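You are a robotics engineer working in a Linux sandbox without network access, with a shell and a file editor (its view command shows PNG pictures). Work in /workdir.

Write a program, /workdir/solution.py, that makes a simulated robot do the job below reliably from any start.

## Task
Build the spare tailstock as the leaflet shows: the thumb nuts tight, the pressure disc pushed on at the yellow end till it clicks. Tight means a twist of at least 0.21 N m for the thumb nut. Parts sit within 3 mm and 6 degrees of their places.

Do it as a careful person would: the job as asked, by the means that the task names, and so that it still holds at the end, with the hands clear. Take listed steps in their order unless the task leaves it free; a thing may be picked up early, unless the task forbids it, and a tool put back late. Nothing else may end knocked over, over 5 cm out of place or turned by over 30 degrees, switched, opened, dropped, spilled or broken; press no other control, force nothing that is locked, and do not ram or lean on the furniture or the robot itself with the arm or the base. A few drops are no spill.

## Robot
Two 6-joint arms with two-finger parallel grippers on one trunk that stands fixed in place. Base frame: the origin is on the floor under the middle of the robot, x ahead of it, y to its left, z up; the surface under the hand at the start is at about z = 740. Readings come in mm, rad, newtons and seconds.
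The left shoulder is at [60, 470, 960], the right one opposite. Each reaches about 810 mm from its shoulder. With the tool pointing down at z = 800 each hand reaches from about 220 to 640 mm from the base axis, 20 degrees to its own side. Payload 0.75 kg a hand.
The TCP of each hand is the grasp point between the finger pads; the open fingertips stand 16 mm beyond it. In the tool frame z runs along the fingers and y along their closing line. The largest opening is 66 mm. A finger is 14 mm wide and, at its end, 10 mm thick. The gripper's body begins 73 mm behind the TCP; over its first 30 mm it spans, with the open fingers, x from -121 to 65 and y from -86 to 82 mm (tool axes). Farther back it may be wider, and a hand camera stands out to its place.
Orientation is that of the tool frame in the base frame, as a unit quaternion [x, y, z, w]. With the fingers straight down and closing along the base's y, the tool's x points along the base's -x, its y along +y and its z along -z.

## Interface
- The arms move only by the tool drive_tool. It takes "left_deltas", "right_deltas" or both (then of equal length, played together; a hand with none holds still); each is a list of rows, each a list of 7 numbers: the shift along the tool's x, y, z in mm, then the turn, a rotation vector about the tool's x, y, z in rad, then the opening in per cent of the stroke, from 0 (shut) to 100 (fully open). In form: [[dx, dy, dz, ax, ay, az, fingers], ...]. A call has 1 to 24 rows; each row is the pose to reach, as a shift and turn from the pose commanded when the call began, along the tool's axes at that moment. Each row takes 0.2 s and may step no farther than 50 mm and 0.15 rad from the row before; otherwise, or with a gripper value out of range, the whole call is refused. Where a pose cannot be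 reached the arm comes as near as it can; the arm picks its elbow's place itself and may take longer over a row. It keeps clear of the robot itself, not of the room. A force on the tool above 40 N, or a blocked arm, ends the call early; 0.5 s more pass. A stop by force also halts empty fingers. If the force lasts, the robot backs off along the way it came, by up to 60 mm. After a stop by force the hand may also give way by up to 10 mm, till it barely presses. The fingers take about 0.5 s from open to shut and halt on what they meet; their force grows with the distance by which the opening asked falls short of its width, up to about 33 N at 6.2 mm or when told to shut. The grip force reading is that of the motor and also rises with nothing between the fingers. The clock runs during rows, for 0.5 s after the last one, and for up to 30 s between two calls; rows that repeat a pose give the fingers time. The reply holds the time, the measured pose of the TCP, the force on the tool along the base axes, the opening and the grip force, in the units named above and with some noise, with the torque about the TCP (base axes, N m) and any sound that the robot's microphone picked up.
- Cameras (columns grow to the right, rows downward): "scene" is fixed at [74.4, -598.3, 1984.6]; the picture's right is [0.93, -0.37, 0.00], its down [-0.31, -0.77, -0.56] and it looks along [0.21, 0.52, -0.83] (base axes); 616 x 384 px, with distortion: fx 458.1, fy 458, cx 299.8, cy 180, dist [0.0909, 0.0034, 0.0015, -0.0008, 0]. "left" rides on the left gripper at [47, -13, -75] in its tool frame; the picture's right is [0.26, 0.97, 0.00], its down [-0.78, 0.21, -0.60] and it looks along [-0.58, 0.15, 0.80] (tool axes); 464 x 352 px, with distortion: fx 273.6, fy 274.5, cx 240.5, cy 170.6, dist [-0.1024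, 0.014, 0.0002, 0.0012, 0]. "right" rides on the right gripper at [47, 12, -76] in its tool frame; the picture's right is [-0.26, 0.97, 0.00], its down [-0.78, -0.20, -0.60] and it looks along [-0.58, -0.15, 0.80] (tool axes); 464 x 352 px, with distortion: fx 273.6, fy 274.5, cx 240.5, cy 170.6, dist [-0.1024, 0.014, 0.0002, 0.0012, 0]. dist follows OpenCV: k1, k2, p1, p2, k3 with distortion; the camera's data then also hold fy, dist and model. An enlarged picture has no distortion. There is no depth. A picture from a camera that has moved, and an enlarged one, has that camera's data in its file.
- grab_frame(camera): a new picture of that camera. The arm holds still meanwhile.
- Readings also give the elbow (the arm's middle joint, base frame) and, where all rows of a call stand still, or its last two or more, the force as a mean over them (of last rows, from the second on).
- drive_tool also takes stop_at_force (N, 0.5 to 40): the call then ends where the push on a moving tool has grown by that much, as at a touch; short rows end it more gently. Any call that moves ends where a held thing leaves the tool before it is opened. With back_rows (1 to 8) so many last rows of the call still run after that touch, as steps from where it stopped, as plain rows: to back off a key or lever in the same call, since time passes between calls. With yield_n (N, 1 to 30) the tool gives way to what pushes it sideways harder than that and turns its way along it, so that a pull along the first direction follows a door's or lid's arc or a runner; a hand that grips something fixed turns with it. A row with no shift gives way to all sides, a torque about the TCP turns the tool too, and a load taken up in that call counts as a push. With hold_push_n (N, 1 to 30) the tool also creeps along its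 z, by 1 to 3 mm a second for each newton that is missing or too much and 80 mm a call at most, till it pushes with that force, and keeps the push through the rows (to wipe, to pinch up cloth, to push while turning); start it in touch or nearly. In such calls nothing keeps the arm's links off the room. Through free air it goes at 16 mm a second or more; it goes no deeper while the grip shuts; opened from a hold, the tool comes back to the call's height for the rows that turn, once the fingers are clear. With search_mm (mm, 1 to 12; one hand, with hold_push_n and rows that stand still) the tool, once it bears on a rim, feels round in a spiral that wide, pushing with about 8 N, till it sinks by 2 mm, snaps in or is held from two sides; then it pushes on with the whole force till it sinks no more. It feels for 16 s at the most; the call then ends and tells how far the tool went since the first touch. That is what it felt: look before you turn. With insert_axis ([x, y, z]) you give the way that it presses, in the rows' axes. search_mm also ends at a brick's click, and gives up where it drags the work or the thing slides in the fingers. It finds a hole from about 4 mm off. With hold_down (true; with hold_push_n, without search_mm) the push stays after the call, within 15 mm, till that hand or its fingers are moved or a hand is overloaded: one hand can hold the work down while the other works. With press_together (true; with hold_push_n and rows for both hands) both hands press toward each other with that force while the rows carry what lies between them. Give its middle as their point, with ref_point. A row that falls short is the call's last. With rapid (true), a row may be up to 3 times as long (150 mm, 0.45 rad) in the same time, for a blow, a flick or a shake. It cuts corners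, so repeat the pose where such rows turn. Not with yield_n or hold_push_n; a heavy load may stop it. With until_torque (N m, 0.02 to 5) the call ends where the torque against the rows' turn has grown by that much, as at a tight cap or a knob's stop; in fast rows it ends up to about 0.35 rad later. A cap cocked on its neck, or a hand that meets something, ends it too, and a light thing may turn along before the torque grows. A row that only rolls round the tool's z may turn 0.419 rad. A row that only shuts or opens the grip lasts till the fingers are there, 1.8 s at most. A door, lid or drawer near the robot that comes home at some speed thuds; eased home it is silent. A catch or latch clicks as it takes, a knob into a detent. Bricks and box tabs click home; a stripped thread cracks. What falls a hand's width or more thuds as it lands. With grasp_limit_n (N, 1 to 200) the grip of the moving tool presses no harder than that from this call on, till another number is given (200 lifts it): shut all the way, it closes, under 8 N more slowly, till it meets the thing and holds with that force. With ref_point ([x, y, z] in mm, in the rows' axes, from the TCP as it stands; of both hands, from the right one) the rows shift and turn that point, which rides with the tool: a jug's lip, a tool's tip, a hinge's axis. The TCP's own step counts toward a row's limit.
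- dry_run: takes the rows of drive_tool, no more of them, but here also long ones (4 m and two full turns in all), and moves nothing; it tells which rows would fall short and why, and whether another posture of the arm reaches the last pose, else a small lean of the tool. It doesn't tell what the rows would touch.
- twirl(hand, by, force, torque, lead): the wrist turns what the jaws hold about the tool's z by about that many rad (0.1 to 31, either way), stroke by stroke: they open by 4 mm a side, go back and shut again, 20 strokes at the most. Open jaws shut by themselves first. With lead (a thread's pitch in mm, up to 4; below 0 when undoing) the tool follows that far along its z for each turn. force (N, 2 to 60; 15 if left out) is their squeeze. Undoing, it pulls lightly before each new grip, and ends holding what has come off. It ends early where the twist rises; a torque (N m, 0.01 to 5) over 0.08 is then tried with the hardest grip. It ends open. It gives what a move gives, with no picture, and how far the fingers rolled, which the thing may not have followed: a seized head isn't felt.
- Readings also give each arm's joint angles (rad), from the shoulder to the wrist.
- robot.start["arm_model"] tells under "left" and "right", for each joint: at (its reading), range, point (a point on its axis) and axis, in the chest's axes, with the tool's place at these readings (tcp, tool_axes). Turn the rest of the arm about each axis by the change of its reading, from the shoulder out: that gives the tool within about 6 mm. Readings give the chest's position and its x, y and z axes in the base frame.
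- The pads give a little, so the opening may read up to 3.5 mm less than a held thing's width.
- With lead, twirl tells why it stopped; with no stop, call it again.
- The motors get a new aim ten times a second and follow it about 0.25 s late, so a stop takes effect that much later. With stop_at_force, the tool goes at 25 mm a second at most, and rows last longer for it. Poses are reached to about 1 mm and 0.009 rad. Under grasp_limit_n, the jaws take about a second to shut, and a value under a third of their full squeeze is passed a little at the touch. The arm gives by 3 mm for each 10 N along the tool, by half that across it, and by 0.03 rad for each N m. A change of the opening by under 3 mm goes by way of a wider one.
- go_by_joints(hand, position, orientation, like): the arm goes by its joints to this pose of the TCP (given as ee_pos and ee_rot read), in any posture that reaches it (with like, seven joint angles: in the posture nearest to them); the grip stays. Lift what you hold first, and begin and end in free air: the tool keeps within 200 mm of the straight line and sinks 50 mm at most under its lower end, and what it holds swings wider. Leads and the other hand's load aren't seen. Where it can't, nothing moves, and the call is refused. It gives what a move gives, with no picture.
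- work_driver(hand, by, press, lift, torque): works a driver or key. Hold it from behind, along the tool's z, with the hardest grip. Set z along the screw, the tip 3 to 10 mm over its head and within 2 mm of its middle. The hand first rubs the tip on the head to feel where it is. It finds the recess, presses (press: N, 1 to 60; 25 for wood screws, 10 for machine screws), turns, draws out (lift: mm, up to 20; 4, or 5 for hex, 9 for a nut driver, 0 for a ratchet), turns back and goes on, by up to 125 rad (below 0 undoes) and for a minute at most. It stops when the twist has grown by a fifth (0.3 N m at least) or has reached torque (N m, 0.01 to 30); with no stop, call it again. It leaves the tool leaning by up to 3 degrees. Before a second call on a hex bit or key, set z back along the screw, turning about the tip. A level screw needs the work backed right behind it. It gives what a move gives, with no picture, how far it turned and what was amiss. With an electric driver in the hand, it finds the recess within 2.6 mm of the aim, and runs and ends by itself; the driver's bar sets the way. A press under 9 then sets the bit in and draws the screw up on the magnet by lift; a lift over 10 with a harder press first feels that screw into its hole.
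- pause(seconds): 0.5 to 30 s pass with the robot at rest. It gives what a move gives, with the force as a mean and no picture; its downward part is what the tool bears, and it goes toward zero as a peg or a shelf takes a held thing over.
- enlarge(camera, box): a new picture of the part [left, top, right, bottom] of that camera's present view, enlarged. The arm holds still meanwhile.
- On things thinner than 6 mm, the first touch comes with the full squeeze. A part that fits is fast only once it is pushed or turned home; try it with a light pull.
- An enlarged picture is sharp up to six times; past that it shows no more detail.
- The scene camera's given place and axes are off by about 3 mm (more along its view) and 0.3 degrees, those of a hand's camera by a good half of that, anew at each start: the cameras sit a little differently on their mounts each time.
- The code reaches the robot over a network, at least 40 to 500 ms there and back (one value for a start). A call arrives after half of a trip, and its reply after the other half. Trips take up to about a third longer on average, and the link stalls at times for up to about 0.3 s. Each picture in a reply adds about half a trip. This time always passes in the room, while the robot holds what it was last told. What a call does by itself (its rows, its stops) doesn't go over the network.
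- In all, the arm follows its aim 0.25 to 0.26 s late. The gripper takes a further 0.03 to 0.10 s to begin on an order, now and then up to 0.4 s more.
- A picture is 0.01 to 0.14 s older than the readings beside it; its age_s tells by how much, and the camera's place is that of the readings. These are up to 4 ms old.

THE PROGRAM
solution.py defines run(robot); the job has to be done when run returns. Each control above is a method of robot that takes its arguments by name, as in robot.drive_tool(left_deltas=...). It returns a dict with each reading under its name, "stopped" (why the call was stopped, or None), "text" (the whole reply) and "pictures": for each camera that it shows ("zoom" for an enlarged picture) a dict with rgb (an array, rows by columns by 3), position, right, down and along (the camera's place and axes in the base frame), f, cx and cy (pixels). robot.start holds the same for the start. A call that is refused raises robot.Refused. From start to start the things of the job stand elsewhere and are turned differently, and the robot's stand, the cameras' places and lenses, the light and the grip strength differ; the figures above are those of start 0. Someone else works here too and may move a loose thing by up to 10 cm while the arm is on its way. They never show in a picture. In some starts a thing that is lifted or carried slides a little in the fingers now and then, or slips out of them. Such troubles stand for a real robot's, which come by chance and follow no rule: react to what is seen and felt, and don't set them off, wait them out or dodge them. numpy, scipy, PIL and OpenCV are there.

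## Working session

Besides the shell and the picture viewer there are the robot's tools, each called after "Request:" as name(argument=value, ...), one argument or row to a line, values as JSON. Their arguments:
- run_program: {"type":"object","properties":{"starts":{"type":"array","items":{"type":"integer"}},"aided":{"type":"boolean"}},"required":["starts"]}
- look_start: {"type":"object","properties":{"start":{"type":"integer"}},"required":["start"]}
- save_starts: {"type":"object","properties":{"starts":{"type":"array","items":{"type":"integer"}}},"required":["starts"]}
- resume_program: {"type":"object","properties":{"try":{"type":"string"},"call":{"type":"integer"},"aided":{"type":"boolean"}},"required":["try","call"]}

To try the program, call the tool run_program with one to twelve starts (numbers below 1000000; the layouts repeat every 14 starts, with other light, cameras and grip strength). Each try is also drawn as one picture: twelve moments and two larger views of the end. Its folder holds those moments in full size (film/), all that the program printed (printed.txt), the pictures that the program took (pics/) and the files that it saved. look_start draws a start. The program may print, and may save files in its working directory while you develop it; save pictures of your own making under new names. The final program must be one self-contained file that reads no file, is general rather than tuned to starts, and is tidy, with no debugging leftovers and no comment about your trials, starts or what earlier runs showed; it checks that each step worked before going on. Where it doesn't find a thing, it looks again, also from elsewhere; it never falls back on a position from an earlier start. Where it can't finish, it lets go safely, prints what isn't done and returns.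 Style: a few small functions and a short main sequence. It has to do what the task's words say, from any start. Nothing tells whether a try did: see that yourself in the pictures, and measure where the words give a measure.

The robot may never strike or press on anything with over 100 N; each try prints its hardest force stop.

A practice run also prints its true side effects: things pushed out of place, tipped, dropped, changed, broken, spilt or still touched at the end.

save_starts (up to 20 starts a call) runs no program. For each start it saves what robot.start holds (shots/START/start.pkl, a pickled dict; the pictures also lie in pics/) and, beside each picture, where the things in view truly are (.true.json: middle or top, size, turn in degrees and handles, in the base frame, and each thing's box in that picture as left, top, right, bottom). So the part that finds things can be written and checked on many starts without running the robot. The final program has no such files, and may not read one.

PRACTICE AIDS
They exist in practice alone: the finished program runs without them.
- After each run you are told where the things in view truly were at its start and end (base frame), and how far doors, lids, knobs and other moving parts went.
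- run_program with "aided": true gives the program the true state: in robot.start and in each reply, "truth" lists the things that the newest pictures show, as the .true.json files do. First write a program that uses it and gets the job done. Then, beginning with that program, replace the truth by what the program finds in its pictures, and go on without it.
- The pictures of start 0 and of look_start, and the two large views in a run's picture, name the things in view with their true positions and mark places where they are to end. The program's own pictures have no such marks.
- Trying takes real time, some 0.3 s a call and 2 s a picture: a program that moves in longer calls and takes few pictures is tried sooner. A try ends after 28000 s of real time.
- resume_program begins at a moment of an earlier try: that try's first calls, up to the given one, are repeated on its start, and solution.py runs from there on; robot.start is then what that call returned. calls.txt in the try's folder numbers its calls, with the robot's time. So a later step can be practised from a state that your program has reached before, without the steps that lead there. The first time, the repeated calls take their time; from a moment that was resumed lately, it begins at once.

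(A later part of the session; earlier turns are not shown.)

```bash
cd /workdir; cat src/a_geom.py src/b_parts.py
```

```text
from functools import cached_property, lru_cache
from itertools import product
from types import SimpleNamespace

import cv2
import numpy as np
from scipy.sparse.csgraph import dijkstra
from scipy.spatial import ConvexHull, KDTree
from scipy.spatial.transform import Rotation

# ------------------------------------------------------------------ poses and solids

X, Y, Z = np.eye(3)
HALF, FULL = np.pi, 2 * np.pi
RANDOM = np.random.default_rng(0)


def pose(shift=(0, 0, 0), turn=(0, 0, 0)):
    """A 4 x 4 pose from a shift (mm) and a rotation vector (rad)."""
    T = np.eye(4)
    T[:3, 3] = shift
    if any(turn):
        T[:3, :3] = cv2.Rodrigues(np.array(turn, float))[0]
    return T


def turned(axis, angle):
    return pose(turn=np.multiply(axis, angle))


def shifted(T, shift):
    return pose(shift) @ T


def inv(T):
    out = np.eye(4)
    out[:3, :3] = T[:3, :3].T
    out[:3, 3] = -T[:3, :3].T @ T[:3, 3]
    return out


def apply(T, points):
    return np.asarray(points) @ T[:3, :3].T + T[:3, 3]


def twist(T):
    """Shift and rotation vector of a pose, as six numbers."""
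    return np.r_[T[:3, 3], Rotation.from_matrix(T[:3, :3]).as_rotvec()]


def untwist(six):
    return pose(six[:3], six[3:])


def norm(v, axis=-1):
    return np.linalg.norm(v, axis=axis)


def unit(v):
    return v / np.maximum(np.linalg.norm(v, axis=-1, keepdims=True), 1e-9)


def box(xs, ys, zs):
    return np.array([(x, y, z) for x in xs for y in ys for z in zs], float)


def prism(outline, ys):
    """A convex outline of (x, z) points, drawn out along y."""
    return np.array([(x, y, z) for x, z in outline for y in ys], float)


def lathe(profile, at=(0, 0), sides=24):
    """A convex profile of (radius, height) points, spun round an upright axis."""
    rim = np.exp(2j * np.pi * np.arange(sides) / sides) * 2 / (1 + np.cos(np.pi / sides))
    return np.array([(at[0] + r * p.real, at[1] + r * p.imag, h) for r, h in profile for p in rim])


def both_sides(points, axis=0):
    return [points, points * (1 - 2 * np.eye(3)[axis])]


class Solid:
    """A union of convex pieces; each piece is given as (points, paint)."""

    def __init__(self, pieces):
        self.pieces = pieces
        self.vertices = np.vstack([points for points, _ in pieces])
        self.splits = np.cumsum([len(points) for points, _ in pieces])[:-1]
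        self.paints = np.array([paint for _, paint in pieces])
        planes, edges, normals, base = [], [], [], 0
        for points, _ in pieces:
            hull = ConvexHull(points)
            faces = hull.equations
            planes.append(faces[np.unique(faces.round(4) + 0.0, axis=0, return_index=True)[1]])
            for i, around in enumerate(hull.neighbors):
                for k, j in enumerate(around):
                    if j > i and faces[i, :3] @ faces[j, :3] < 0.99999:
                        edges.append(base + np.delete(hull.simplices[i], k))
                        normals.append(faces[[i, j], :3])
            base += len(points)
        self.planes = np.vstack(planes).astype(np.float32)
        self.owner = np.repeat(np.arange(len(planes)), [len(p) for p in planes])
        self.starts = np.flatnonzero(np.diff(self.owner, prepend=-1))
        self.edges, self.normals = np.array(edges), np.array(normals)
        self.sharp = np.sum(self.normals[:, 0] * self.normals[:, 1], 1) < 0.88
        self.centre = (self.vertices.min(0) + self.vertices.max(0)) / 2
        self.radius = norm(self.vertices - self.centre).max()

    @cached_property
    def cloud(self):
        """Points all over the surface, crowded toward the edges."""
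        triangles = np.vstack([points[ConvexHull(points).simplices] for points, _ in self.pieces])
        sides = triangles - np.roll(triangles, 1, 1)
        counts = norm(np.cross(sides[:, 0], sides[:, 1])) / 40 + norm(sides).max(1) / 20
        triangles = np.repeat(triangles, np.int32(counts + RANDOM.random(len(counts))), 0)
        return np.vstack([self.vertices, np.einsum('ni,nij->nj', RANDOM.dirichlet([0.4] * 3, len(triangles)), triangles)])

    @cached_property
    def corners(self):
        return self.vertices[ConvexHull(self.vertices).vertices]

    def bottom(self, T):
        return (self.vertices @ T[2, :3]).min() + T[2, 3]

    def cast(self, eye, rays):
        """Distance, face normal and paint where unit rays from the eye first meet the solid."""
        depth, normal, paint = np.full(len(rays), 1e6), np.zeros((len(rays), 3)), np.full(len(rays), -1)
        near = np.flatnonzero(norm(np.cross(rays, self.centre - eye)) < self.radius)
        if len(near):
            slope = self.planes[:, :3] @ rays[near].T.astype(np.float32) + np.float32(1e-12)
            t = -(self.planes[:, :3] @ eye + self.planes[:, 3]).astype(np.float32)[:, None] / slope
            entries = np.where(slope < 0, t, np.float32(-1e9))
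            entry = np.maximum.reduceat(entries, self.starts)
            leave = np.minimum.reduceat(np.where(slope < 0, np.float32(1e9), t), self.starts)
            entry[(entry > leave) | (entry < 0)] = 1e6
            piece = entry.argmin(0)
            depth[near] = entry.min(0)
            normal[near] = self.planes[np.where(self.owner[:, None] == piece, entries, -2e9).argmax(0), :3]
            paint[near] = self.paints[piece]
        return depth, normal, np.where(depth < 1e6, paint, -1)

    def outline(self, eye, step):
        """Points along the creases and contours that face the eye, as (edge's ends, share of the way)."""
        a, b = self.vertices[self.edges[:, 0]], self.vertices[self.edges[:, 1]]
        front = np.einsum('ijk,ik->ij', self.normals, eye - a) > 0
        shown = np.flatnonzero((front[:, 0] != front[:, 1]) | (self.sharp & front.any(1)))
        ends = np.cumsum(norm(np.cross(b[shown] - a[shown], unit(a[shown] - eye))))
        along = np.arange(step / 2, ends[-1], step)
        which = np.searchsorted(ends, along)
        lengths = np.diff(ends, prepend=0)[which]
        return self.edges[shown[which]], (1 - (ends[which] - along) / lengths)[:, None]

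    def clearance(self, points):
        """Roughly how far each point lies outside the solid."""
        heights = self.planes[:, :3] @ points.T.astype(np.float32) + self.planes[:, 3:]
        return np.maximum.reduceat(heights, self.starts).min(0)


# ------------------------------------------------------------------ the things on the bench

TABLE = 740.0
GREEN, GOLD, WOOD, DARK, STEEL, BORE, SHINY, UNSURE, NOTHING = *range(8), -1
STUDS = [(x, y) for y in (50, -50) for x in (45, -45)]
PLATE_TOP, STUD_TOP, AXIS = 15.3, 81.7, 52.3


def painted(paint, *pieces):
    return [(points, paint) for points in pieces]


def plate_pieces():
    studs = [lathe([(3.9, 5), (3.9, STUD_TOP - 0.9), (3, STUD_TOP)], at, 12) for at in STUDS]
    bolts = [lathe([(6.3, 5), (6.3, 21)], (x, 86.7), 12) for x in (-62, 62)]
    return (painted(STEEL, box((-79.8, 79.8), (-87.6, 100), (0, PLATE_TOP))) + painted(SHINY, *studs, *bolts)
            + painted(GOLD, box((-79.8, 79.8), (-103.8, -87.6), (0, PLATE_TOP))))


def stud_holes(top):
    return painted(DARK, *both_sides(lathe([(4.9, top - 2), (4.9, top + 0.02)], (45, 0), 16)))


def block_pieces():
    foot = prism([(-70, 0), (70, 0), (70, 11.2), (60, 15.5), (-60, 15.5), (-70, 11.2)], (-14, 14))
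    tower = prism([(18.3, 5), (60, 5), (60, 15.5), (58, 42), (20.1, 42), (18.3, 39.4)], (-14, 14))
    return painted(GREEN, foot, box((-19, 19), (-14, 14), (5, 19.7)), *both_sides(tower)) + stud_holes(42)


def shell_pieces():
    bore = [(10.65 * np.cos(a), 20.8 - 10.65 * np.sin(a)) for a in np.linspace(0, np.pi, 9)]
    bed = [prism([p, q, (p[0], 3.7), (q[0], 3.7)], (-18.6, 18.6)) for p, q in zip(bore, bore[1:])]
    cheek = prism([(10.65, 0), (19.15, 0), (23, 3.85), (23, 20.8), (10.65, 20.8)], (14.7, 18.6))
    flange = [*both_sides(cheek), box((-11, 11), (14.7, 18.6), (0, 5))]
    wall = box((10.65, 17.15), (-15, 15), (3.7, 20.8))
    return painted(GOLD, *bed, *both_sides(wall), *flange, *[p * [1, -1, 1] for p in flange])


def cap_pieces():
    ear = box((18, 58), (-14, 14), (0, 13.7))
    crown = prism([(36 * np.sin(a), 36 * np.cos(a) - 6) for a in np.radians(range(-60, 61, 15))], (-14, 14))
    nipple = [lathe([(r, 25), (r, top)], sides=12) for r, top in ((3.45, 32.3), (2.3, 37.4))]
    return painted(GREEN, *both_sides(ear), crown) + painted(GOLD, *nipple) + stud_holes(13.7)


def nut_pieces():
    return (painted(STEEL, lathe([(8.4, 0), (8.4, 20)]), lathe([(13.6, 15), (13.6, 27)]))
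            + painted(BORE, lathe([(5.1, -0.02), (5.1, 27.02)], sides=16)))


def spindle_pieces():
    collars = [lathe([(14, z - 4), (15, z - 3), (15, z + 3), (14, z + 4)]) for z in (-10.5, 41.5)]
    shaft = [lathe([(5.5, -92), (7, -90), (7, -70)]), lathe([(10, -76), (10, 92)])]
    return painted(DARK, *collars) + painted(SHINY, *shaft)


def disc_pieces():
    rim = lathe([(27, -11.5), (28, -10.5), (28, -0.5), (27, 0.5)], sides=32)
    return (painted(DARK, rim, lathe([(17, -3), (17, 17.5)], sides=32))
            + painted(STEEL, lathe([(15, -9), (15, -13.5), (11.2, -17.5)]))
            + painted(BORE, lathe([(8.7, 15), (8.7, 17.52)], sides=16)))


def board_pieces():
    pegs = [lathe([(3, 2), (3, 17)], (0, y), 8) for y in (-75, -25, 25, 75)]
    return painted(WOOD, box((-25, 25), (-100, 100), (0, 9))) + painted(UNSURE, *pegs)


FOUND, SET, BOTH = 1, 2, 3


class Kind(Solid):
    """A sort of thing: its shape and colours, how it may lie, and how it may be held.

    A lie is (tilt, span of distinct headings, whether a thing may be found so, set down so, or both).
    A hold is (point between the pads, how far beyond the TCP that point is, closing direction, width, cost).
    """

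    def __init__(self, name, pieces, count, colours, lies, holds=(), folds=2):
        super().__init__(pieces)
        self.name, self.count, self.colours, self.holds = name, count, colours, holds
        self.girth = int(np.sort(np.ptp(self.vertices, axis=0))[1] / 2)
        self.symmetries = np.array([turned(Z, FULL * k / folds) for k in range(folds)])
        tilted = [pose(turn=tilt) @ pose(-self.centre) for tilt, _, _ in lies]
        lies = [(shifted(T, Z * (TABLE - self.bottom(T))), *lie[1:]) for T, lie in zip(tilted, lies)]
        self.lies, self.rests = ([(T, span) for T, span, use in lies if use & wanted] for wanted in (FOUND, SET))


UPRIGHT, FLIPPED, ON_SIDE, ON_END = 0 * X, HALF * X, -HALF / 2 * X, HALF / 2 * Y
PLATE = Kind('plate', plate_pieces(), 1, [STEEL, GOLD], [(UPRIGHT, FULL, FOUND)])
STAND = Kind('spindle rest', painted(WOOD, box((-30, 30), (-150, 150), (0, 9))), 1, [WOOD], [(UPRIGHT, HALF, FOUND)])
BOARD = Kind('nut board', board_pieces(), 1, [WOOD], [(UPRIGHT, HALF, FOUND)])
BLOCK = Kind('block', block_pieces(), 2, [GREEN],
             [(UPRIGHT, HALF, BOTH), (ON_SIDE, FULL, BOTH), (FLIPPED, HALF, FOUND)],
             [((0, 0, 13), 8, Y, 28, 0), ((38.7, 0, 29), 8, X, 40.5, 3)])
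CAP = Kind('cap', cap_pieces(), 2, [GREEN],
           [(UPRIGHT, HALF, BOTH), (ON_SIDE, FULL, FOUND), (0.47 * ON_SIDE, FULL, SET)],
           [((0, 0, 25.5), 9, Y, 28, 0),
            *[((x, -9.5, 6.85), 12, closing, 13.7, 3) for x in (-43, 43) for closing in (Z, -Z)]])
SHELL = Kind('shell', shell_pieces(), 4, [GOLD],
             [(UPRIGHT, HALF, BOTH), (FLIPPED, HALF, BOTH), (ON_SIDE, FULL, BOTH), (ON_END, FULL, BOTH)],
             [((0, 0, 10.5), 9, Y, 37.2, 0), ((0, 0, 7), 9, X, 34.3, 0), ((0, 0, 12), 9, X, 34.3, 0.2),
              *[((12, 0, z), 10, Y, 37.2, 3) for z in (7, 13.8)], *[((0, 13, z), 10, X, 46, 4) for z in (7, 13.8)]])
DISC = Kind('disc', disc_pieces(), 1, [STEEL], [(ON_SIDE, FULL, BOTH), (UPRIGHT, 0, FOUND), (FLIPPED, 0, BOTH)],
            [((0, 0, -5.5), 10, X, 56, 0)], 36)
SPINDLE = Kind('spindle', spindle_pieces(), 1, [STEEL], [(ON_SIDE, FULL, BOTH)], [((0, 0, 8), 8, X, 20, 0)], 36)
NUT = Kind('nut', nut_pieces(), 4, [STEEL],
           [(UPRIGHT, 0, BOTH), (FLIPPED, 0, FOUND), (ON_SIDE, FULL, BOTH), (0.79 * ON_SIDE, FULL, FOUND)],
           [((0, 0, 23.5), 8, X, 27.2, 0), ((0, 0, 20), 10, X, 27.2, 0.3), ((0, 0, 4), 10, X, 16.8, 0.5)], 24)
MASS = {BLOCK: 0.3, CAP: 0.15, SHELL: 0.1, DISC: 0.18, SPINDLE: 0.48, NUT: 0.07}
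ON_STAND = {SPINDLE: (0, 44, 33), DISC: (0, -117, 37)}
FIXTURES = [PLATE, STAND, BOARD]
KINDS = [*FIXTURES, BLOCK, CAP, SHELL, DISC, SPINDLE, NUT]

STROKE = 66.1


@lru_cache
def hand(width, padded=False):
    """The hand in the tool's frame, open by this much; padded, with room to spare round the fingertips."""
    finger = np.vstack([box((-1.3, 8.4), (0, 2.4), [15.6]), box((-15.8, 16.6), (3.9, 20), [-25])])
    if padded:
        finger = np.vstack([finger, box((-7, 8.4), (0, 10), [15.6])])
    knuckle = np.vstack([box((-16.5, 17.5), (3, 21), [-24]), box((-26, 31), (4, 28), (-43, -57)),
                         box((-21, 22), (5, 28), [-72])])
    palm = [box((-22, 22), (-84, 84), (-102, -72)), box((-40, 24), (-25, 25), (-205, -100)),
            box((20, 66), (-27, 27), (-92, -66)),
            prism([(-40, -135), (-90, -135), (-127, -110), (-113, -86), (-40, -100)], (-24, 24))]
    solid = Solid(painted(DARK, *both_sides(finger + Y * width / 2, 1))
                  + painted(UNSURE, *both_sides(knuckle + Y * width / 2, 1), *palm))
    solid.sharp[:] = False
    return solid


UPPER_ARM = Solid(painted(UNSURE, box((-45, 45), (-50, 50), (-100, 240)), box((-45, 105), (-60, 60), (230, 345))))
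FOREARM = Solid(painted(UNSURE, box((-45, 320), (-45, 45), (-35, 35))))
DECK_EDGE = box((180, 155), range(-600, 601, 8), (836, 810))


class Seat:
    """A place in the tailstock: its pose on the plate and the way that a part comes from.

    entries: how far out along that way the part meets something; home: how far it slides on by itself;
    play: how far aside it may then be; sweeps: radii within which to feel for an entry; on: seats it has to suit.
    """

    def __init__(self, name, kind, place, tilt=UPRIGHT, way=Z, entries=(), home=2.5, play=2.8, sweeps=(3.5, 5), on=()):
        self.name, self.kind, self.pose, self.way, self.thing = name, kind, pose(place, tilt), way, None
        self.entries, self.home, self.play, self.sweeps, self.on = entries, home, play, sweeps, on


BLOCKS = [Seat('a block', BLOCK, (0, y, PLATE_TOP), entries=[66.4]) for y in (-50, 50)]
LOWER = [Seat('a lower shell', SHELL, (0, y, AXIS - 20.8), entries=[25.8], on=[below])
         for y, below in zip((-50, 50), BLOCKS)]
SHAFT = Seat('the spindle', SPINDLE, (0, -15.5, AXIS), ON_SIDE, entries=[15], on=LOWER)
UPPER_SHELLS = [Seat('an upper shell', SHELL, (0, y, AXIS + 20.8), FLIPPED, entries=[15, 5], on=[below])
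                for y, below in zip((-50, 50), BLOCKS)]
CAPS = [Seat('a cap', CAP, (0, y, 58.3), entries=[23.4, 14.8], on=[below]) for y, below in zip((-50, 50), UPPER_SHELLS)]
NUTS = [Seat('a thumb nut', NUT, (x, y, 72), entries=[9.7], home=8.8, play=1.5) for x, y in STUDS]
END = Seat('the pressure disc', DISC, (0, -108.5, AXIS), ON_SIDE, -Y, entries=[13], home=9.5, sweeps=[2], on=[SHAFT])
SEATS = [*BLOCKS, *LOWER, SHAFT, *UPPER_SHELLS, *CAPS, *NUTS, END]
```

```bash
cd /workdir; cat src/c_sight.py src/e_bench.py
```

```text
# ------------------------------------------------------------------ what is known, and how well

class Belief:
    """The errors of all joint readings, camera mounts and poses of things, kept by one Kalman filter."""

    def __init__(self, slots=30):
        self.mean, self.cov = np.zeros(6 * slots), np.zeros((6 * slots, 6 * slots))
        self.free = [slice(6 * i, 6 * i + 6) for i in range(slots)]

    def renew(self, slot, spread, keep=0.0):
        """Forget the six errors in this slot, all but the given share."""
        self.mean[slot] *= keep
        self.cov[slot] *= keep
        self.cov[:, slot] *= keep
        self.cov[slot, slot] += np.diag(np.square(spread)) * (1 - keep ** 2)


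def loose(shift, turn):
    return np.repeat([shift, turn], 3)


def flat(shift, turn, height=0.1):
    return np.array([shift, shift, height, 0.001, 0.001, turn])


class Body:
    """A thing or a camera that stands in the room or rides on a parent, at a pose that is not known exactly."""

    def __init__(self, belief, kind=None):
        self.belief, self.kind, self.slot = belief, kind, belief.free.pop()
        self.local = self.parent = self.seat = None

    def put(self, local, spread, parent=None):
        self.local, self.parent = local, parent
        self.pivot = apply(local, self.kind.centre) if self.kind else local[:3, 3]
        self.belief.renew(self.slot, spread)
        return self

    def loosen(self, spread):
        """Allow for a small unseen move."""
        self.belief.cov[self.slot, self.slot] += np.diag(np.square(spread))

    @property
    def base(self):
        return self.parent.pose if self.parent else np.eye(4)

    @property
    def pose(self):
        error = self.belief.mean[self.slot]
        return self.base @ pose(self.pivot + error[:3], error[3:]) @ shifted(self.local, -self.pivot)

    @property
    def centre(self):
        return apply(self.pose, self.kind.centre)

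    def motion(self, about):
        """How each error of the belief shifts and turns this body at the given point."""
        out = self.parent.motion(about) if self.parent else np.zeros((6, len(self.belief.mean)))
        base = self.base
        axes = base[:3, :3]
        out[:3, self.slot] = np.c_[axes, np.cross(axes.T, about - apply(base, self.pivot)).T]
        out[3:, self.slot] = np.c_[0 * axes, axes]
        return out


# ------------------------------------------------------------------ pictures

TRUST = np.array([1, 1, 0.7, 1, 1, 1, 0.3, 0, 1])
TINTED = np.eye(9, 4)


def frame_of(picture):
    u, _, v = np.linalg.svd(np.c_[picture['right'], picture['down'], picture['along']])
    T = pose(picture['position'])
    T[:3, :3] = u @ v
    return T


def lens_of(picture):
    return np.array([[picture['f'], 0, picture['cx'] - 0.5],
                     [0, picture.get('fy', picture['f']), picture['cy'] - 0.5], [0, 0, 1]])


def project(lens, points):
    pixels = points @ lens.T
    return pixels[..., :2] / np.maximum(pixels[..., 2:], 1e-3)


def on_level(frame, lens, pixels, height):
    """Where the rays of these pixels meet a level plane."""
    rays = np.c_[pixels, np.ones(len(pixels))] @ (frame[:3, :3] @ np.linalg.inv(lens)).T
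    return frame[:3, 3] + rays * (height - frame[2, 3]) / np.minimum(rays[:, 2:], -1e-3)


def hues(colours):
    return np.log(colours[..., ::2].clip(1) / colours[..., 1:2].clip(1))


def bench_colour(picture):
    """The commonest hue where this camera looks at the bench, at a standard brightness."""
    rgb = cv2.blur(np.float32(picture['rgb']), (5, 5))
    rows, columns = np.nonzero(rgb.mean(2) > 60)
    spots = on_level(frame_of(picture), lens_of(picture), np.c_[columns, rows], TABLE)
    colours = rgb[rows, columns][(abs(spots[:, :2] - [450, 0]) < [200, 600]).all(1)]
    alike = (norm(hues(colours) - hue) < 0.03 for hue in hues(colours[::len(colours) // 60 + 1]))
    colour = np.median(colours[max(alike, key=np.sum)], 0)
    return colour * 140 / colour[1]


def exposure(rgb, colour):
    """How much brighter than the given colour the bench is in this picture."""
    rgb = cv2.blur(np.float32(rgb), (5, 5))[::4, ::4]
    bench = rgb[(norm(hues(rgb) - hues(colour)) < 0.035) & (rgb[..., 1] > 0.5 * colour[1])]
    return np.percentile(bench[:, 1], 65) / colour[1] if len(bench) > 200 else 1


def ramp(values, low, high):
    return np.clip((values - low) / (high - low), 0, 1)


class View:
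    """One picture, with what is needed to lay the outlines of solids over it."""

    def __init__(self, picture, camera, aim=np.eye(4)):
        self.camera, self.aim, self.lens = camera, aim, lens_of(picture)
        self.rgb = np.float32(picture['rgb'] / exposure(picture['rgb'], camera.colour))
        self.size = np.array(self.rgb.shape[1::-1])
        self.image = cv2.GaussianBlur(np.sqrt(self.rgb.clip(0) / 255), (0, 0), 0.6)
        shade = np.log((255 * self.image ** 2 + 10) / np.float32(camera.colour + 10))
        red, green, blue = cv2.split(shade)
        gold = (ramp(green - blue + 0.12 * ramp(green, 0.17, 0.27), 0.26, 0.38)
                * ramp(red - green + 0.2 * ramp(green, 0.15, 0.3), 0.02, 0.08))
        self.tints = cv2.merge([ramp(green - red, 0.07, 0.19) * ramp(green - blue, -0.35, -0.15), gold,
                                ramp(red - green, 0.06, 0.13) * (1 - gold), ramp(green, 0, -1.3)])
        self.cool, self.light, self.fields = (blue - red) * (1 - self.tints[..., GREEN]), green, []

    @property
    def frame(self):
        return self.camera.pose @ self.aim

    def pixels(self, points):
        return project(self.lens, apply(inv(self.frame), points))

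    def field(self, level):
        """Gradients of the tints and the run of all edges, blurred by 2 ** level pixels."""
        if not self.fields:
            across, down = (cv2.Sobel(self.image, -1, *order) / 8 for order in ((1, 0), (0, 1)))
            run = np.dstack([(across ** 2 - down ** 2).sum(2), 2 * (across * down).sum(2)])
            run *= 0.4 / (norm(run)[..., None] + 0.025 ** 2)
            slopes = [cv2.Sobel(self.tints, -1, *order) / 8 for order in ((1, 0), (0, 1))]
            self.fields = [cv2.GaussianBlur(np.dstack([*slopes, run]), (0, 0), 0.8)]
            self.fields.append(cv2.GaussianBlur(self.fields[0], (0, 0), 1.6) * 2)
        while len(self.fields) <= level:
            self.fields.append(cv2.GaussianBlur(self.fields[-1], (0, 0), 3)[::2, ::2] * 2)
        return self.fields[level], 2 ** max(level - 1, 0)

    def edges(self, solid, placed, others, about, step=4):
        """The visible edges of a placed solid: their pixels, normals, paints and flow under a small motion."""
        frame = self.frame
        T = inv(frame) @ placed
        eye = inv(T)[:3, 3]
        ends, share = solid.outline(eye, step * max(norm(eye - solid.centre), 80) / self.lens[0, 0])
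        a, b = apply(T, solid.vertices[ends[:, 0]]), apply(T, solid.vertices[ends[:, 1]])
        points = a + (b - a) * share
        pixel = project(self.lens, points)
        inside = (points[:, 2] > 10) & (pixel > 3).all(1) & (pixel < self.size - 4).all(1)
        points, pixel, side = points[inside], pixel[inside], unit(np.cross(points, b - a)[inside])
        rays = unit(np.vstack([points + 0.08 * side, points - 0.08 * side])) @ frame[:3, :3].T
        depth, normal, paint = first_hits(frame[:3, 3], rays, [(solid, placed), *others])
        depth, normal, paint = depth.reshape(2, -1) - norm(points), normal.reshape(2, -1, 3), paint.reshape(2, -1)
        differ = (abs(depth[0] - depth[1]) > 2) | (np.sum(normal[0] * normal[1], 1) < 0.88) | (paint[0] != paint[1])
        weight = TRUST[paint].min(0)
        shown = differ & (depth.max(0) > -0.6) & (abs(depth.min(0)) < 4) & (weight > 0)
        points, pixel = points[shown], pixel[shown]
        slope = (self.lens[:2] - pixel[:, :, None] * Z) / points[:, 2, None, None] @ frame[:3, :3].T
        lever = apply(frame, points) - about
        return SimpleNamespace(pixel=pixel, normal=unit(side[shown, :2]), paint=paint.T[shown], weight=weight[shown],
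                               flow=np.dstack([slope, np.cross(lever[:, None], slope)]),
                               scale=self.lens[0, 0] / points[:, 2])

    def peaks(self, edges, reach):
        """Along each edge's normal: where the picture has edges, and how well their colours suit."""
        steps = np.arange(-reach - 2, reach + 2.1, 0.5)
        spots = np.float32(edges.pixel[:, None] + steps[:, None] * edges.normal[:, None])
        along = np.float32(edges.normal[:, None, ::-1] * [1.2, -1.2])
        image = sum(cv2.remap(self.image, spots + k * along, None, cv2.INTER_CUBIC, None, cv2.BORDER_REPLICATE)
                    for k in (-1, 0, 1)) / 3
        slope = norm(image[:, 4:-2] - image[:, 2:-4])
        before, here, after = slope[:, :-2], slope[:, 1:-1], slope[:, 2:]
        peak = (here > before) & (here >= after)
        place = steps[4:-4] + peak * 0.25 * (after - before) / np.maximum(2 * here - after - before, 1e-6)
        tints = cv2.remap(self.tints, spots, None, cv2.INTER_LINEAR, None, cv2.BORDER_REPLICATE)
        ahead, behind = TINTED[edges.paint[:, 0]][:, None], TINTED[edges.paint[:, 1]][:, None]
        change = np.sum((tints[:, 8:] - tints[:, :-8]) * (ahead - behind), 2)
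        same = np.sum(np.minimum(tints[:, 8:], tints[:, :-8]) * ahead, 2)
        plain = 1 - np.minimum(tints[:, 8:], tints[:, :-8])[..., :3].max(2)
        suits = np.where((ahead != behind).any(2), ramp(change, 0, 0.3), np.where(ahead.any(2), ramp(same, 0, 0.5), plain))
        return place, peak * suits * here ** 2 / (here ** 2 + 0.03 ** 2)

    def search(self, edges, spread, draws=400):
        """The small motion within this spread that lays the edges best over the picture, and its merit."""
        some = slice(None, None, len(edges.pixel) // 120 + 1)
        pixel, normal, paint, weight = edges.pixel[some], edges.normal[some], edges.paint[some], edges.weight[some]
        change = TINTED[paint[:, 0]] - TINTED[paint[:, 1]]
        run = np.c_[normal[:, 0] ** 2 - normal[:, 1] ** 2, 2 * normal.prod(1)] * np.where(change.any(1), 0.3, 1)[:, None]
        wish = np.float32(np.c_[change * normal[:, :1], change * normal[:, 1:], run] * (weight / weight.sum())[:, None])
        root = np.linalg.cholesky(spread)
        flow = edges.flow[some].reshape(-1, 6) @ root
        _, sweep, turn = np.linalg.svd(flow / len(pixel) ** 0.5, full_matrices=False)
        root, flow = root @ turn.T, np.float32(flow @ turn.T)
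        top = int(np.clip(np.log2(sweep[0] / 3), 0, 3))
        tries = RANDOM.normal(size=(draws, 6)) * 1.2
        for level in (top, *range(top, -1, -1), 0):
            field, shrink = self.field(level)
            spots = np.int32((np.float32(tries) @ flow.T + np.float32(pixel.ravel())) / shrink + 0.5)
            index = spots[:, 1::2].clip(0, len(field) - 1) * field.shape[1] + spots[:, ::2].clip(0, field.shape[1] - 1)
            merit = 2.5 * field.reshape(-1, 10).take(index, 0).reshape(len(tries), -1) @ wish.ravel()
            order = np.argsort(np.sum(tries ** 2, 1) / 100 - merit)
            best = tries[order[:draws // 16]]
            stir = RANDOM.normal(size=(7 * len(best), 6)) * np.minimum(0.5, 0.6 * 2 ** level / (sweep + 1e-6))
            tries = np.vstack([best, np.repeat(best, 7, 0) + stir])
        return root @ best[0], merit[order[0]]


def first_hits(eye, rays, solids):
    depth, normal, paint = np.full(len(rays), 1e6), np.zeros((len(rays), 3)), np.full(len(rays), NOTHING)
    for solid, T in solids:
        near, facing, colour = solid.cast(apply(inv(T), eye), rays @ T[:3, :3])
        nearer = near < depth
        depth[nearer], normal[nearer], paint[nearer] = near[nearer], facing[nearer] @ T[:3, :3].T, colour[nearer]
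    return depth, normal, paint


def nearest_edges(place, strength, shift, blur):
    pull = strength * np.exp(-0.5 * ((place - shift[:, None]) / blur) ** 2)
    total = pull.sum(1)
    return (pull * place).sum(1) / (total + 1e-9), total / (total + 0.15)


def fit(view, body, others, enough=0.45, search=True):
    """Lay a body over the picture and, if enough of its edges agree, learn from it.

    Gives the share of the edges that agree, how many were in sight, and the pose found.
    """
    belief = body.belief
    before, about = belief.mean.copy(), body.centre
    link = body.motion(about) - view.camera.motion(about)
    ray = about - view.frame[:3, 3]
    bias = np.hypot(0.15, 0.6 * norm(ray) / view.lens[0, 0]) / body.kind.radius
    size_error = np.r_[ray * bias, 0, 0, 0]
    spread = link @ belief.cov @ link.T + np.diag(loose(0.12, bias) ** 2) + np.outer(size_error, size_error)
    gain = belief.cov @ link.T
    for blurs in [None] * search + [(2.5, 2, 1.5, 1.2), (1.2, 1, 0.8, 0.8)]:
        edges = view.edges(body.kind, body.pose, others, about)
        if edges.weight.sum() < 8:
            belief.mean = before
            return SimpleNamespace(share=0, seen=0, pose=body.pose)
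        moved, step = link @ (belief.mean - before), np.zeros(6)
        if blurs is None:
            if np.einsum('nij,jk,nik', edges.flow, spread, edges.flow) / len(edges.flow) > 2 ** 2:
                step = view.search(edges, spread, 800)[0]
        else:
            rows = np.einsum('ni,nij->nj', edges.normal, edges.flow)
            peaks = view.peaks(edges, int(3 * blurs[0] + 1))
            for blur in blurs:
                shift, agree = nearest_edges(*peaks, rows @ step, blur)
                weight = agree * edges.weight
                weight *= min(0.5, 30 / (weight.sum() + 1e-9)) / (0.4 ** 2 + (0.2 * edges.scale) ** 2)
                told = (rows.T * weight) @ rows
                step = np.linalg.solve(np.eye(6) + spread @ told, spread @ rows.T @ (weight * shift) - moved)
        belief.mean = before + gain @ np.linalg.solve(spread, moved + step)
    result = SimpleNamespace(share=np.average(agree, weights=edges.weight), seen=edges.weight.sum(), pose=body.pose)
    if result.share >= enough:
        belief.cov -= gain @ told @ np.linalg.solve(np.eye(6) + spread @ told, gain.T)
        belief.cov = (belief.cov + belief.cov.T) / 2
    else:
        belief.mean = before
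    return result


# ------------------------------------------------------------------ the bench and its cameras

class Camera(Body):
    def __init__(self, bench, name):
        super().__init__(bench.belief)
        self.robot, self.name, self.first = bench.robot, name, bench.robot.start['pictures'][name]
        self.size, self.colour = np.array(self.first['rgb'].shape[1::-1]), None

    def pixels(self, points):
        """Where points lie in the camera's own, distorted picture."""
        points = apply(inv(self.pose), points)
        plane = (points[:, :2] / points[:, 2:].clip(1)).clip(-1.2, 1.2)
        plane *= 1 + self.first['dist'][0] * norm(plane)[:, None] ** 2
        return project(lens_of(self.first), np.c_[plane, np.ones(len(plane))])

    def picture(self, points=None):
        """An enlarged picture that holds these points, as far as they are in view; else the whole view."""
        low, high = np.zeros(2), self.size
        if points is not None:
            pixels = self.pixels(points).clip(0, self.size)
            half = self.size * np.clip((np.ptp(pixels, axis=0) / self.size).max(), 1 / 6, 1) / 2
            middle = ((pixels.min(0) + pixels.max(0)) / 2).clip(half, self.size - half)
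            low, high = middle - half, middle + half
        corners = np.r_[low, high].round().astype(int).tolist()
        picture = self.robot.enlarge(camera=self.name, box=corners)['pictures']['zoom']
        if self.colour is None:
            self.colour = bench_colour(picture)
        frame = self.pose
        return dict(picture, position=frame[:3, 3], right=frame[:3, 0], down=frame[:3, 1], along=frame[:3, 2])


class Bench:
    """The robot, the things on the bench and all that is known of them."""

    def __init__(self, robot):
        self.robot, self.belief, self.parking, self.front = robot, Belief(), False, None
        self.decoys, self.mishaps = [], []
        self.things = [Body(self.belief, kind) for kind in KINDS for _ in range(kind.count)]
        self.plate = self.things[0]
        self.camera = Camera(self, 'scene')
        self.camera.put(frame_of(self.camera.first), np.zeros(6))
        self.arms = [Arm(self, side) for side in ('left', 'right')]

    def known(self, *kinds):
        return [thing for thing in self.things if thing.local is not None and thing.kind in (kinds or KINDS)]

    def missing(self, *kinds):
        return [thing for thing in self.things if thing.local is None and thing.kind in kinds]

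    def lying(self, *kinds):
        """The known parts that are neither held nor built in."""
        return [thing for thing in self.known(*kinds) if not thing.parent and thing.kind not in FIXTURES]

    def nearer_arm(self, point):
        return min(self.arms, key=lambda arm: norm(point - arm.shoulder))

    def solids(self, but=None):
        placed = [(thing.kind, thing.pose) for thing in self.known() if thing is not but]
        return placed + [solid for arm in self.arms if arm is not but for solid in arm.solids()]

    def cloud(self, but=None):
        """Points on all that a hand has to keep clear of."""
        return np.vstack([DECK_EDGE, *(apply(thing.pose, thing.kind.cloud) for thing in self.known() if thing is not but)])

    def fit(self, view, body, **options):
        return fit(view, body, self.solids(but=body), **options)

    def measure(self, view, body, spread, mover=None):
        """Fit a body after a move, its own or another's, of about this size or several times as much.

        Tells whether the body was found.
        """
        belief = self.belief
        tries = [(0.5, belief.mean, belief.cov)]
        for scale in (1, 5, 10):
            belief.mean, belief.cov = tries[0][1].copy(), tries[0][2].copy()
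            (mover or body).loosen(scale * spread)
            tries.append((self.fit(view, body, enough=0).share - scale / 250, belief.mean, belief.cov))
            if tries[-1][0] > 0.7:
                break
        merit, belief.mean, belief.cov = max(tries, key=lambda entry: entry[0])
        return merit > 0.5
```

```bash
cd /workdir; cat src/d_arm.py
```

```text
# ------------------------------------------------------------------ the arms

UPPER, FORE, WRIST, KINK = np.hypot(300, 59.55), 300.0, 199.7, np.arctan2(59.55, 300)
LINKS = [(np.eye(4), Z), (np.eye(4), Y), (pose((59.55, 0, 300), -HALF / 2 * Y), Y),
         (pose(200 * X), X), (pose(100 * X), Y), (pose(104.7 * X), X)]
FLANGE = pose(95 * X, HALF / 2 * Y)
LIMITS = np.array([[-2.9, -1.7, 0.1, -2.9, 0.25, -2.9], [2.9, 1.17, 2.6, 2.9, 2.1, 2.9]])
FULL_REACH, CLEAR_HEIGHT = 601, TABLE + 125
EASY_BURDEN, FULL_BURDEN = 1130, 1205
DOWN = turned(Y, HALF)


class Trouble(Exception):
    """Something that keeps a step from being done."""


class Slipped(Exception):
    """The held part has left the fingers."""


def link_frames(shoulder, q):
    """The frames of the six links and of the tool."""
    frames = [pose(shoulder)]
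    for (link, axis), angle in zip(LINKS, q):
        frames.append(frames[-1] @ link @ turned(axis, angle))
    return np.array([*frames[1:], frames[-1] @ FLANGE])


def solve(shoulder, T):
    """Joint angles for one or many tool poses, or as near as the arm reaches, and the reach that each asks for."""
    wrist = T[..., :3, 3] - WRIST * T[..., :3, 2] - shoulder
    reach, waist = norm(wrist), np.arctan2(wrist[..., 1], wrist[..., 0])
    bend = np.arccos((reach.clip(50, FULL_REACH) ** 2 - UPPER ** 2 - FORE ** 2) / (2 * UPPER * FORE))
    lean = np.arccos(wrist[..., 2] / reach) - np.arctan2(FORE * np.sin(bend), UPPER + FORE * np.cos(bend))
    outward = np.stack([np.cos(waist), np.sin(waist), 0 * waist], -1)
    along = np.sin(lean + bend)[..., None] * outward + np.cos(lean + bend)[..., None] * Z
    across = np.cross(Z, outward)
    M = np.stack([along, across, np.cross(along, across)], -2) @ T[..., :3, :3]
    return np.stack([waist, lean - KINK, bend + KINK, np.arctan2(M[..., 1, 2], -M[..., 2, 2]),
                     np.arccos(M[..., 0, 2].clip(-1, 1)), np.arctan2(M[..., 0, 1], -M[..., 0, 0])], -1), reach


def levers(q):
    """How far the elbow, the wrist and the tool stand out from the shoulder."""
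    _, lean, bend, roll, pitch, _ = np.moveaxis(q, -1, 0)
    hand_out = np.cos(pitch) * np.sin(lean + bend) + np.sin(pitch) * np.cos(roll) * np.cos(lean + bend)
    return np.cumsum([UPPER * np.sin(lean + KINK), FORE * np.sin(lean + bend), WRIST * hand_out], 0)


def burden(q, mass):
    """The moment (kg mm) that the shoulder bears with this mass in the hand."""
    elbow, wrist, tool = levers(q)
    return 0.86 * elbow + 0.84 * wrist + (0.37 + mass) * tool


def pieces_of(six, shift, turn):
    return int(max(norm(six[:3]) / shift, norm(six[3:]) / turn)) + 1


def straight(start, end, step=35):
    """Poses along a straight way, without the first."""
    way = twist(inv(start) @ end)
    count = pieces_of(way, step, 0.1)
    return [start @ untwist(way * (k + 1) / count) for k in range(count)]


class Arm:
    """One arm: where its tool truly is, and moves that allow for the errors and the friction of its joints."""

    def __init__(self, bench, side):
        self.bench, self.robot, self.belief, self.side = bench, bench.robot, bench.belief, side
        self.sign = 1 if side == 'left' else -1
        self.shoulder, self.senses = np.array([60, 470 * self.sign, 960]), [-self.sign, 1, 1, -self.sign, 1, -self.sign]
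        self.offsets, self.slack = self.belief.free.pop(), self.belief.free.pop()
        self.belief.renew(self.offsets, np.full(6, 0.035))
        self.q, self.opening, self.held, self.parked, self.clicked = np.zeros(6), 100, None, False, False
        self.learnt, self.doubt = np.zeros(15), np.diag(np.repeat([3, 0.004, 0.002], [3, 6, 6]) ** 2)
        self.read(self.robot.start)
        self.lose_command()
        picture = self.robot.start['pictures'][side]
        self.camera = Camera(bench, side).put(inv(self.pose) @ frame_of(picture), loose(2, 0.005), self)

    def read(self, reply):
        q = np.delete(reply[f'{self.side}_joint angles'], 2) * self.senses
        self.belief.renew(self.slack, np.full(6, 0.002), 0.97 * np.exp(-norm(q - self.q) / 0.4))
        self.q, self.width, self.reply = q, reply[f'{self.side}_gripper_width'], reply

    @property
    def error(self):
        return self.belief.mean[self.offsets] + self.belief.mean[self.slack]

    @property
    def frames(self):
        return cached_frames(tuple(self.shoulder), tuple(self.q + self.error))

    @property
    def pose(self):
        return self.frames[-1]

    @property
    def centre(self):
        return self.pose[:3, 3]

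    @property
    def kind(self):
        return hand(round(self.width * 2) / 2)

    @property
    def mass(self):
        return MASS[self.held.kind] if self.held else 0

    @property
    def torque(self):
        """The twist with which the wrist turns the hand about its own axis."""
        return -self.pose[:3, 2] @ self.reply[f'{self.side}_moment']

    def solids(self):
        return [(self.kind, self.pose), (UPPER_ARM, self.frames[1]), (FOREARM, self.frames[2])]

    def motion(self, about):
        axes = np.array([frame[:3, :3] @ axis for frame, (_, axis) in zip(self.frames, LINKS)])
        out = np.zeros((6, len(self.belief.mean)))
        out[:, self.offsets] = out[:, self.slack] = np.c_[np.cross(axes, about - self.frames[:6, :3, 3]), axes].T
        return out

    def loosen(self, spread):
        self.belief.cov[self.slack, self.slack] += np.diag(np.square(spread))

    def joints(self, T):
        """The readings at which the tool is truly at this pose."""
        return solve(self.shoulder, np.array(T))[0] - self.error

    def aim(self, q, way=0):
        """The command that brings the joints to these readings when they move that way (1, -1, or 0 at rest)."""
        elbow, _, tool = levers(q)
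        sag = np.array([0, 0.031 * burden(q, 1.8 * self.mass) - 1, 5 + 0.033 * self.mass * (tool - elbow), 0, 2, 0]) / 1000
        friction = np.array([2.5, 7.5 + 0.015 * burden(q, self.mass), 9, 3, 5, 3]) / 1000
        shift, lift, drag = np.split(self.learnt, [3, 9])
        return shifted(link_frames(self.shoulder, q - sag + lift + way * (friction + drag))[-1], shift)

    def learn(self, miss, way, distance):
        """Put the miss of the joints down to a shift of the aim, to their sag and to their friction."""
        J = self.motion(self.centre)[:, self.offsets]
        miss, causes = J @ miss, np.c_[np.eye(6, 3), J, J * way]
        noise = np.diag(loose(0.7, 0.004) ** 2) + (J * np.where(way, 0.001, 0.01) ** 2) @ J.T
        jump = max(miss[:3] @ miss[:3] - 9, 0.05)
        self.doubt += np.diag(np.repeat([jump, 0.002 ** 2 * min(distance, 1), 0.0002 ** 2], [3, 6, 6]))
        gain = self.doubt @ causes.T @ np.linalg.inv(causes @ self.doubt @ causes.T + noise)
        self.learnt, self.doubt = self.learnt - gain @ miss, self.doubt - gain @ causes @ self.doubt

    def lose_command(self):
        self.command, self.adrift = self.aim(self.q), True

    def regain_command(self):
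        """Rise a little, in free air, and so make the commanded pose a known one again."""
        q = self.joints(shifted(self.pose, 25 * Z)).clip(*LIMITS)
        T, like = self.aim(q), np.insert(q * self.senses, 2, 0).tolist()
        try:
            self.read(self.robot.go_by_joints(hand=self.side, position=T[:3, 3].tolist(), like=like,
                                              orientation=Rotation.from_matrix(T[:3, :3]).as_quat().tolist()))
            self.command, self.adrift = T, False
        except self.robot.Refused:
            pass

    def send(self, commands, **options):
        """Go through commanded poses, in rows as short as they need to be."""
        rows = []
        for T in commands:
            last = rows[-1] if rows else self.command
            way = twist(inv(last) @ T)
            count = pieces_of(way, 48, 0.14)
            rows += [last @ untwist(way * (k + 1) / count) for k in range(count)]
        return self.play(rows, **options)

    def play(self, rows, **options):
        """Play rows, given as commanded poses; tells whether they ran to their end."""
        for first in range(0, len(rows), 24):
            deltas = [[*twist(inv(self.command) @ T).tolist(), self.opening] for T in rows[first:first + 24]]
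            self.read(self.robot.drive_tool(**{f'{self.side}_deltas': deltas}, **options))
            self.command, self.parked = rows[first:first + 24][-1], False
            self.clicked |= 'snap' in self.reply['text'] or 'click' in self.reply['text']
            self.adrift |= 'out of reach' in self.reply['text'] or self.q[4] < 0
            short = 'out of reach' in self.reply['text'] and norm((self.command - self.aim(self.q))[:3, 3]) > 15
            if self.reply['stopped']:
                self.command, self.adrift = link_frames(self.shoulder, self.q)[-1], True
            elif short:
                self.lose_command()
            if self.held and (self.width < 8 or 'left the tool' in self.reply['text']):
                raise Slipped
            if self.reply['stopped'] or short:
                return False
        return True

    def paced(self, path):
        """The path within the joints' ranges, in shorter steps where the shoulder lifts near its strength."""
        out = [self.q]
        for q in np.clip(path, *LIMITS):
            stride = 0.008 + 0.0004 * max(FULL_BURDEN - burden(q, self.mass), 0)
            out += list(np.linspace(out[-1], q, int(max(out[-1][1] - q[1], 0) / stride) + 2)[1:])
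        return out[1:]

    def follow(self, path, learn=True, **options):
        """Go through these joint readings, leading each joint by its friction, and come to rest without strain."""
        path = self.paced(path)
        steps = np.diff([self.q, *path], axis=0)
        ways = np.sign(steps) * (abs(steps) > 0.001 / len(path))
        commands = [self.aim(q, way) for q, way in zip(path, ways)]
        done = self.send([*commands, commands[-1], self.aim(path[-1])], **options)
        miss, distance = self.q - path[-1], abs(steps).sum(0).max()
        if done and learn and abs(miss).max() < 0.1:
            self.learn(miss, ways[-1], distance)
        return done

    def line(self, *poses, step=20, **options):
        legs = [straight(a, b, step) for a, b in zip([self.pose, *poses], poses)]
        return self.follow(self.joints(sum(legs, [])), **options)

    def settle(self, T, way, within):
        """Come to a pose in free air along a way; if it is missed sideways, draw back and come again."""
        for attempt in range(4):
            if not self.line(*[shifted(T, -8 * way)] * bool(attempt), T, step=5):
                return False
            if norm(np.cross(self.centre - T[:3, 3], way)) < within * (1 + attempt / 4):
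                break
        return True

    def raised(self, T):
        """This pose, lifted till the hand and its load clear all that stands on the bench.

        A nut would bounce and roll far after a fall, so it goes only as high as the things near its way need.
        """
        points, level = apply(T, self.kind.corners), CLEAR_HEIGHT
        if self.held:
            points = np.vstack([points, apply(T @ inv(self.pose) @ self.held.pose, self.held.kind.corners)])
        if self.held and self.held.kind is NUT:
            cloud = self.bench.cloud(but=self.held)[::7]
            aside = np.maximum(norm(cloud[:, None, :2] - points[:, :2]) - 45, 0)
            level = (cloud[:, 2:] + 25 - aside).max(0).clip(TABLE + 40, CLEAR_HEIGHT)
        return shifted(T, Z * max(0, (level - points[:, 2]).max()))

    def travel(self, T):
        """Go up, over and down to a pose; where the hand has to turn, it does so away from the leaflet."""
        for other in self.bench.arms:
            if other is not self and not other.parked and not self.bench.parking:
                other.park()
        if self.adrift and (self.raised(self.pose)[2, 3] < self.centre[2] + 5 or self.line(self.raised(self.pose))):
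            self.regain_command()
        ends = [self.raised(self.pose), self.raised(T)]
        turning = norm(twist(inv(self.pose) @ T)[3:]) > 0.4 or norm(self.centre - T[:3, 3]) > 200
        inner = [shifted(end, X * min(0, 500 - end[0, 3]) * turning) for end in ends]
        first, last = self.joints(inner)
        count = int(max(abs(last - first) / [0.075, 0.09, 0.12, 0.12, 0.12, 0.11])) + 1
        over = [link_frames(self.shoulder, q + self.error)[-1] for q in np.linspace(first, last, count + 1)]
        legs = [(self.pose, ends[0]), (ends[0], inner[0]), (inner[1], ends[1]), (ends[1], T)]
        up, back, out, down = [straight(a, b) if norm((a - b)[:3, 3]) > 1 else [] for a, b in legs]
        return self.follow(self.joints([*up, *map(self.raised, back + over[1:] + out), *down]))

    def park(self):
        """Go aside to where the arm hides least of the bench from the fixed camera."""
        def hiding(T):
            points = link_frames(self.shoulder, solve(self.shoulder, T)[0])[[1, 2, 4, 6], :3, 3]
            points = np.linspace(points[:-1], points[1:], 5).reshape(-1, 3)
            eye = self.bench.camera.pose[:3, 3]
            spots = eye + (points - eye) * (eye[2] - TABLE) / np.maximum(eye[2] - points[:, 2:], 50)
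            return np.maximum(0, 110 - (abs(spots[:, :2] - [450, 40]) - [230, 560]).max(1)).sum()

        poses = [pose(self.shoulder, Z * self.sign * waist) @ pose((out, 0, -40)) @ DOWN
                 for waist, out in product((0.8, 1.1, 1.4, 1.7), (300, 380, 460))]
        self.bench.parking = True
        self.travel(min(poses, key=hiding))
        self.bench.parking, self.parked = False, True

    def sweep(self, T, way, radius):
        """Bear lightly toward a pose that something blocks, and circle about it, so that the load finds its way."""
        across = unit(np.cross(way, X))
        angles = np.linspace(0, 1.25 * FULL, 21)[:, None]
        circle = np.minimum(1, 0.35 + angles / 2) * (np.cos(angles) * across + np.sin(angles) * np.cross(way, across))
        self.follow(self.joints([shifted(T, radius * shift) for shift in circle]), learn=False)

    def roll(self, angle, step, **options):
        """Turn the hand about its own axis; tells whether it ran to its end."""
        count = int(abs(angle) / step) + 1
        return self.play([self.command @ turned(Z, angle * (k + 1) / count) for k in range(count)], **options)

    def grip(self, width):
        self.opening = float(np.clip(100 * width / STROKE, 0, 100))
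        self.send([self.command] * 3)


cached_frames = lru_cache(8)(link_frames)
```

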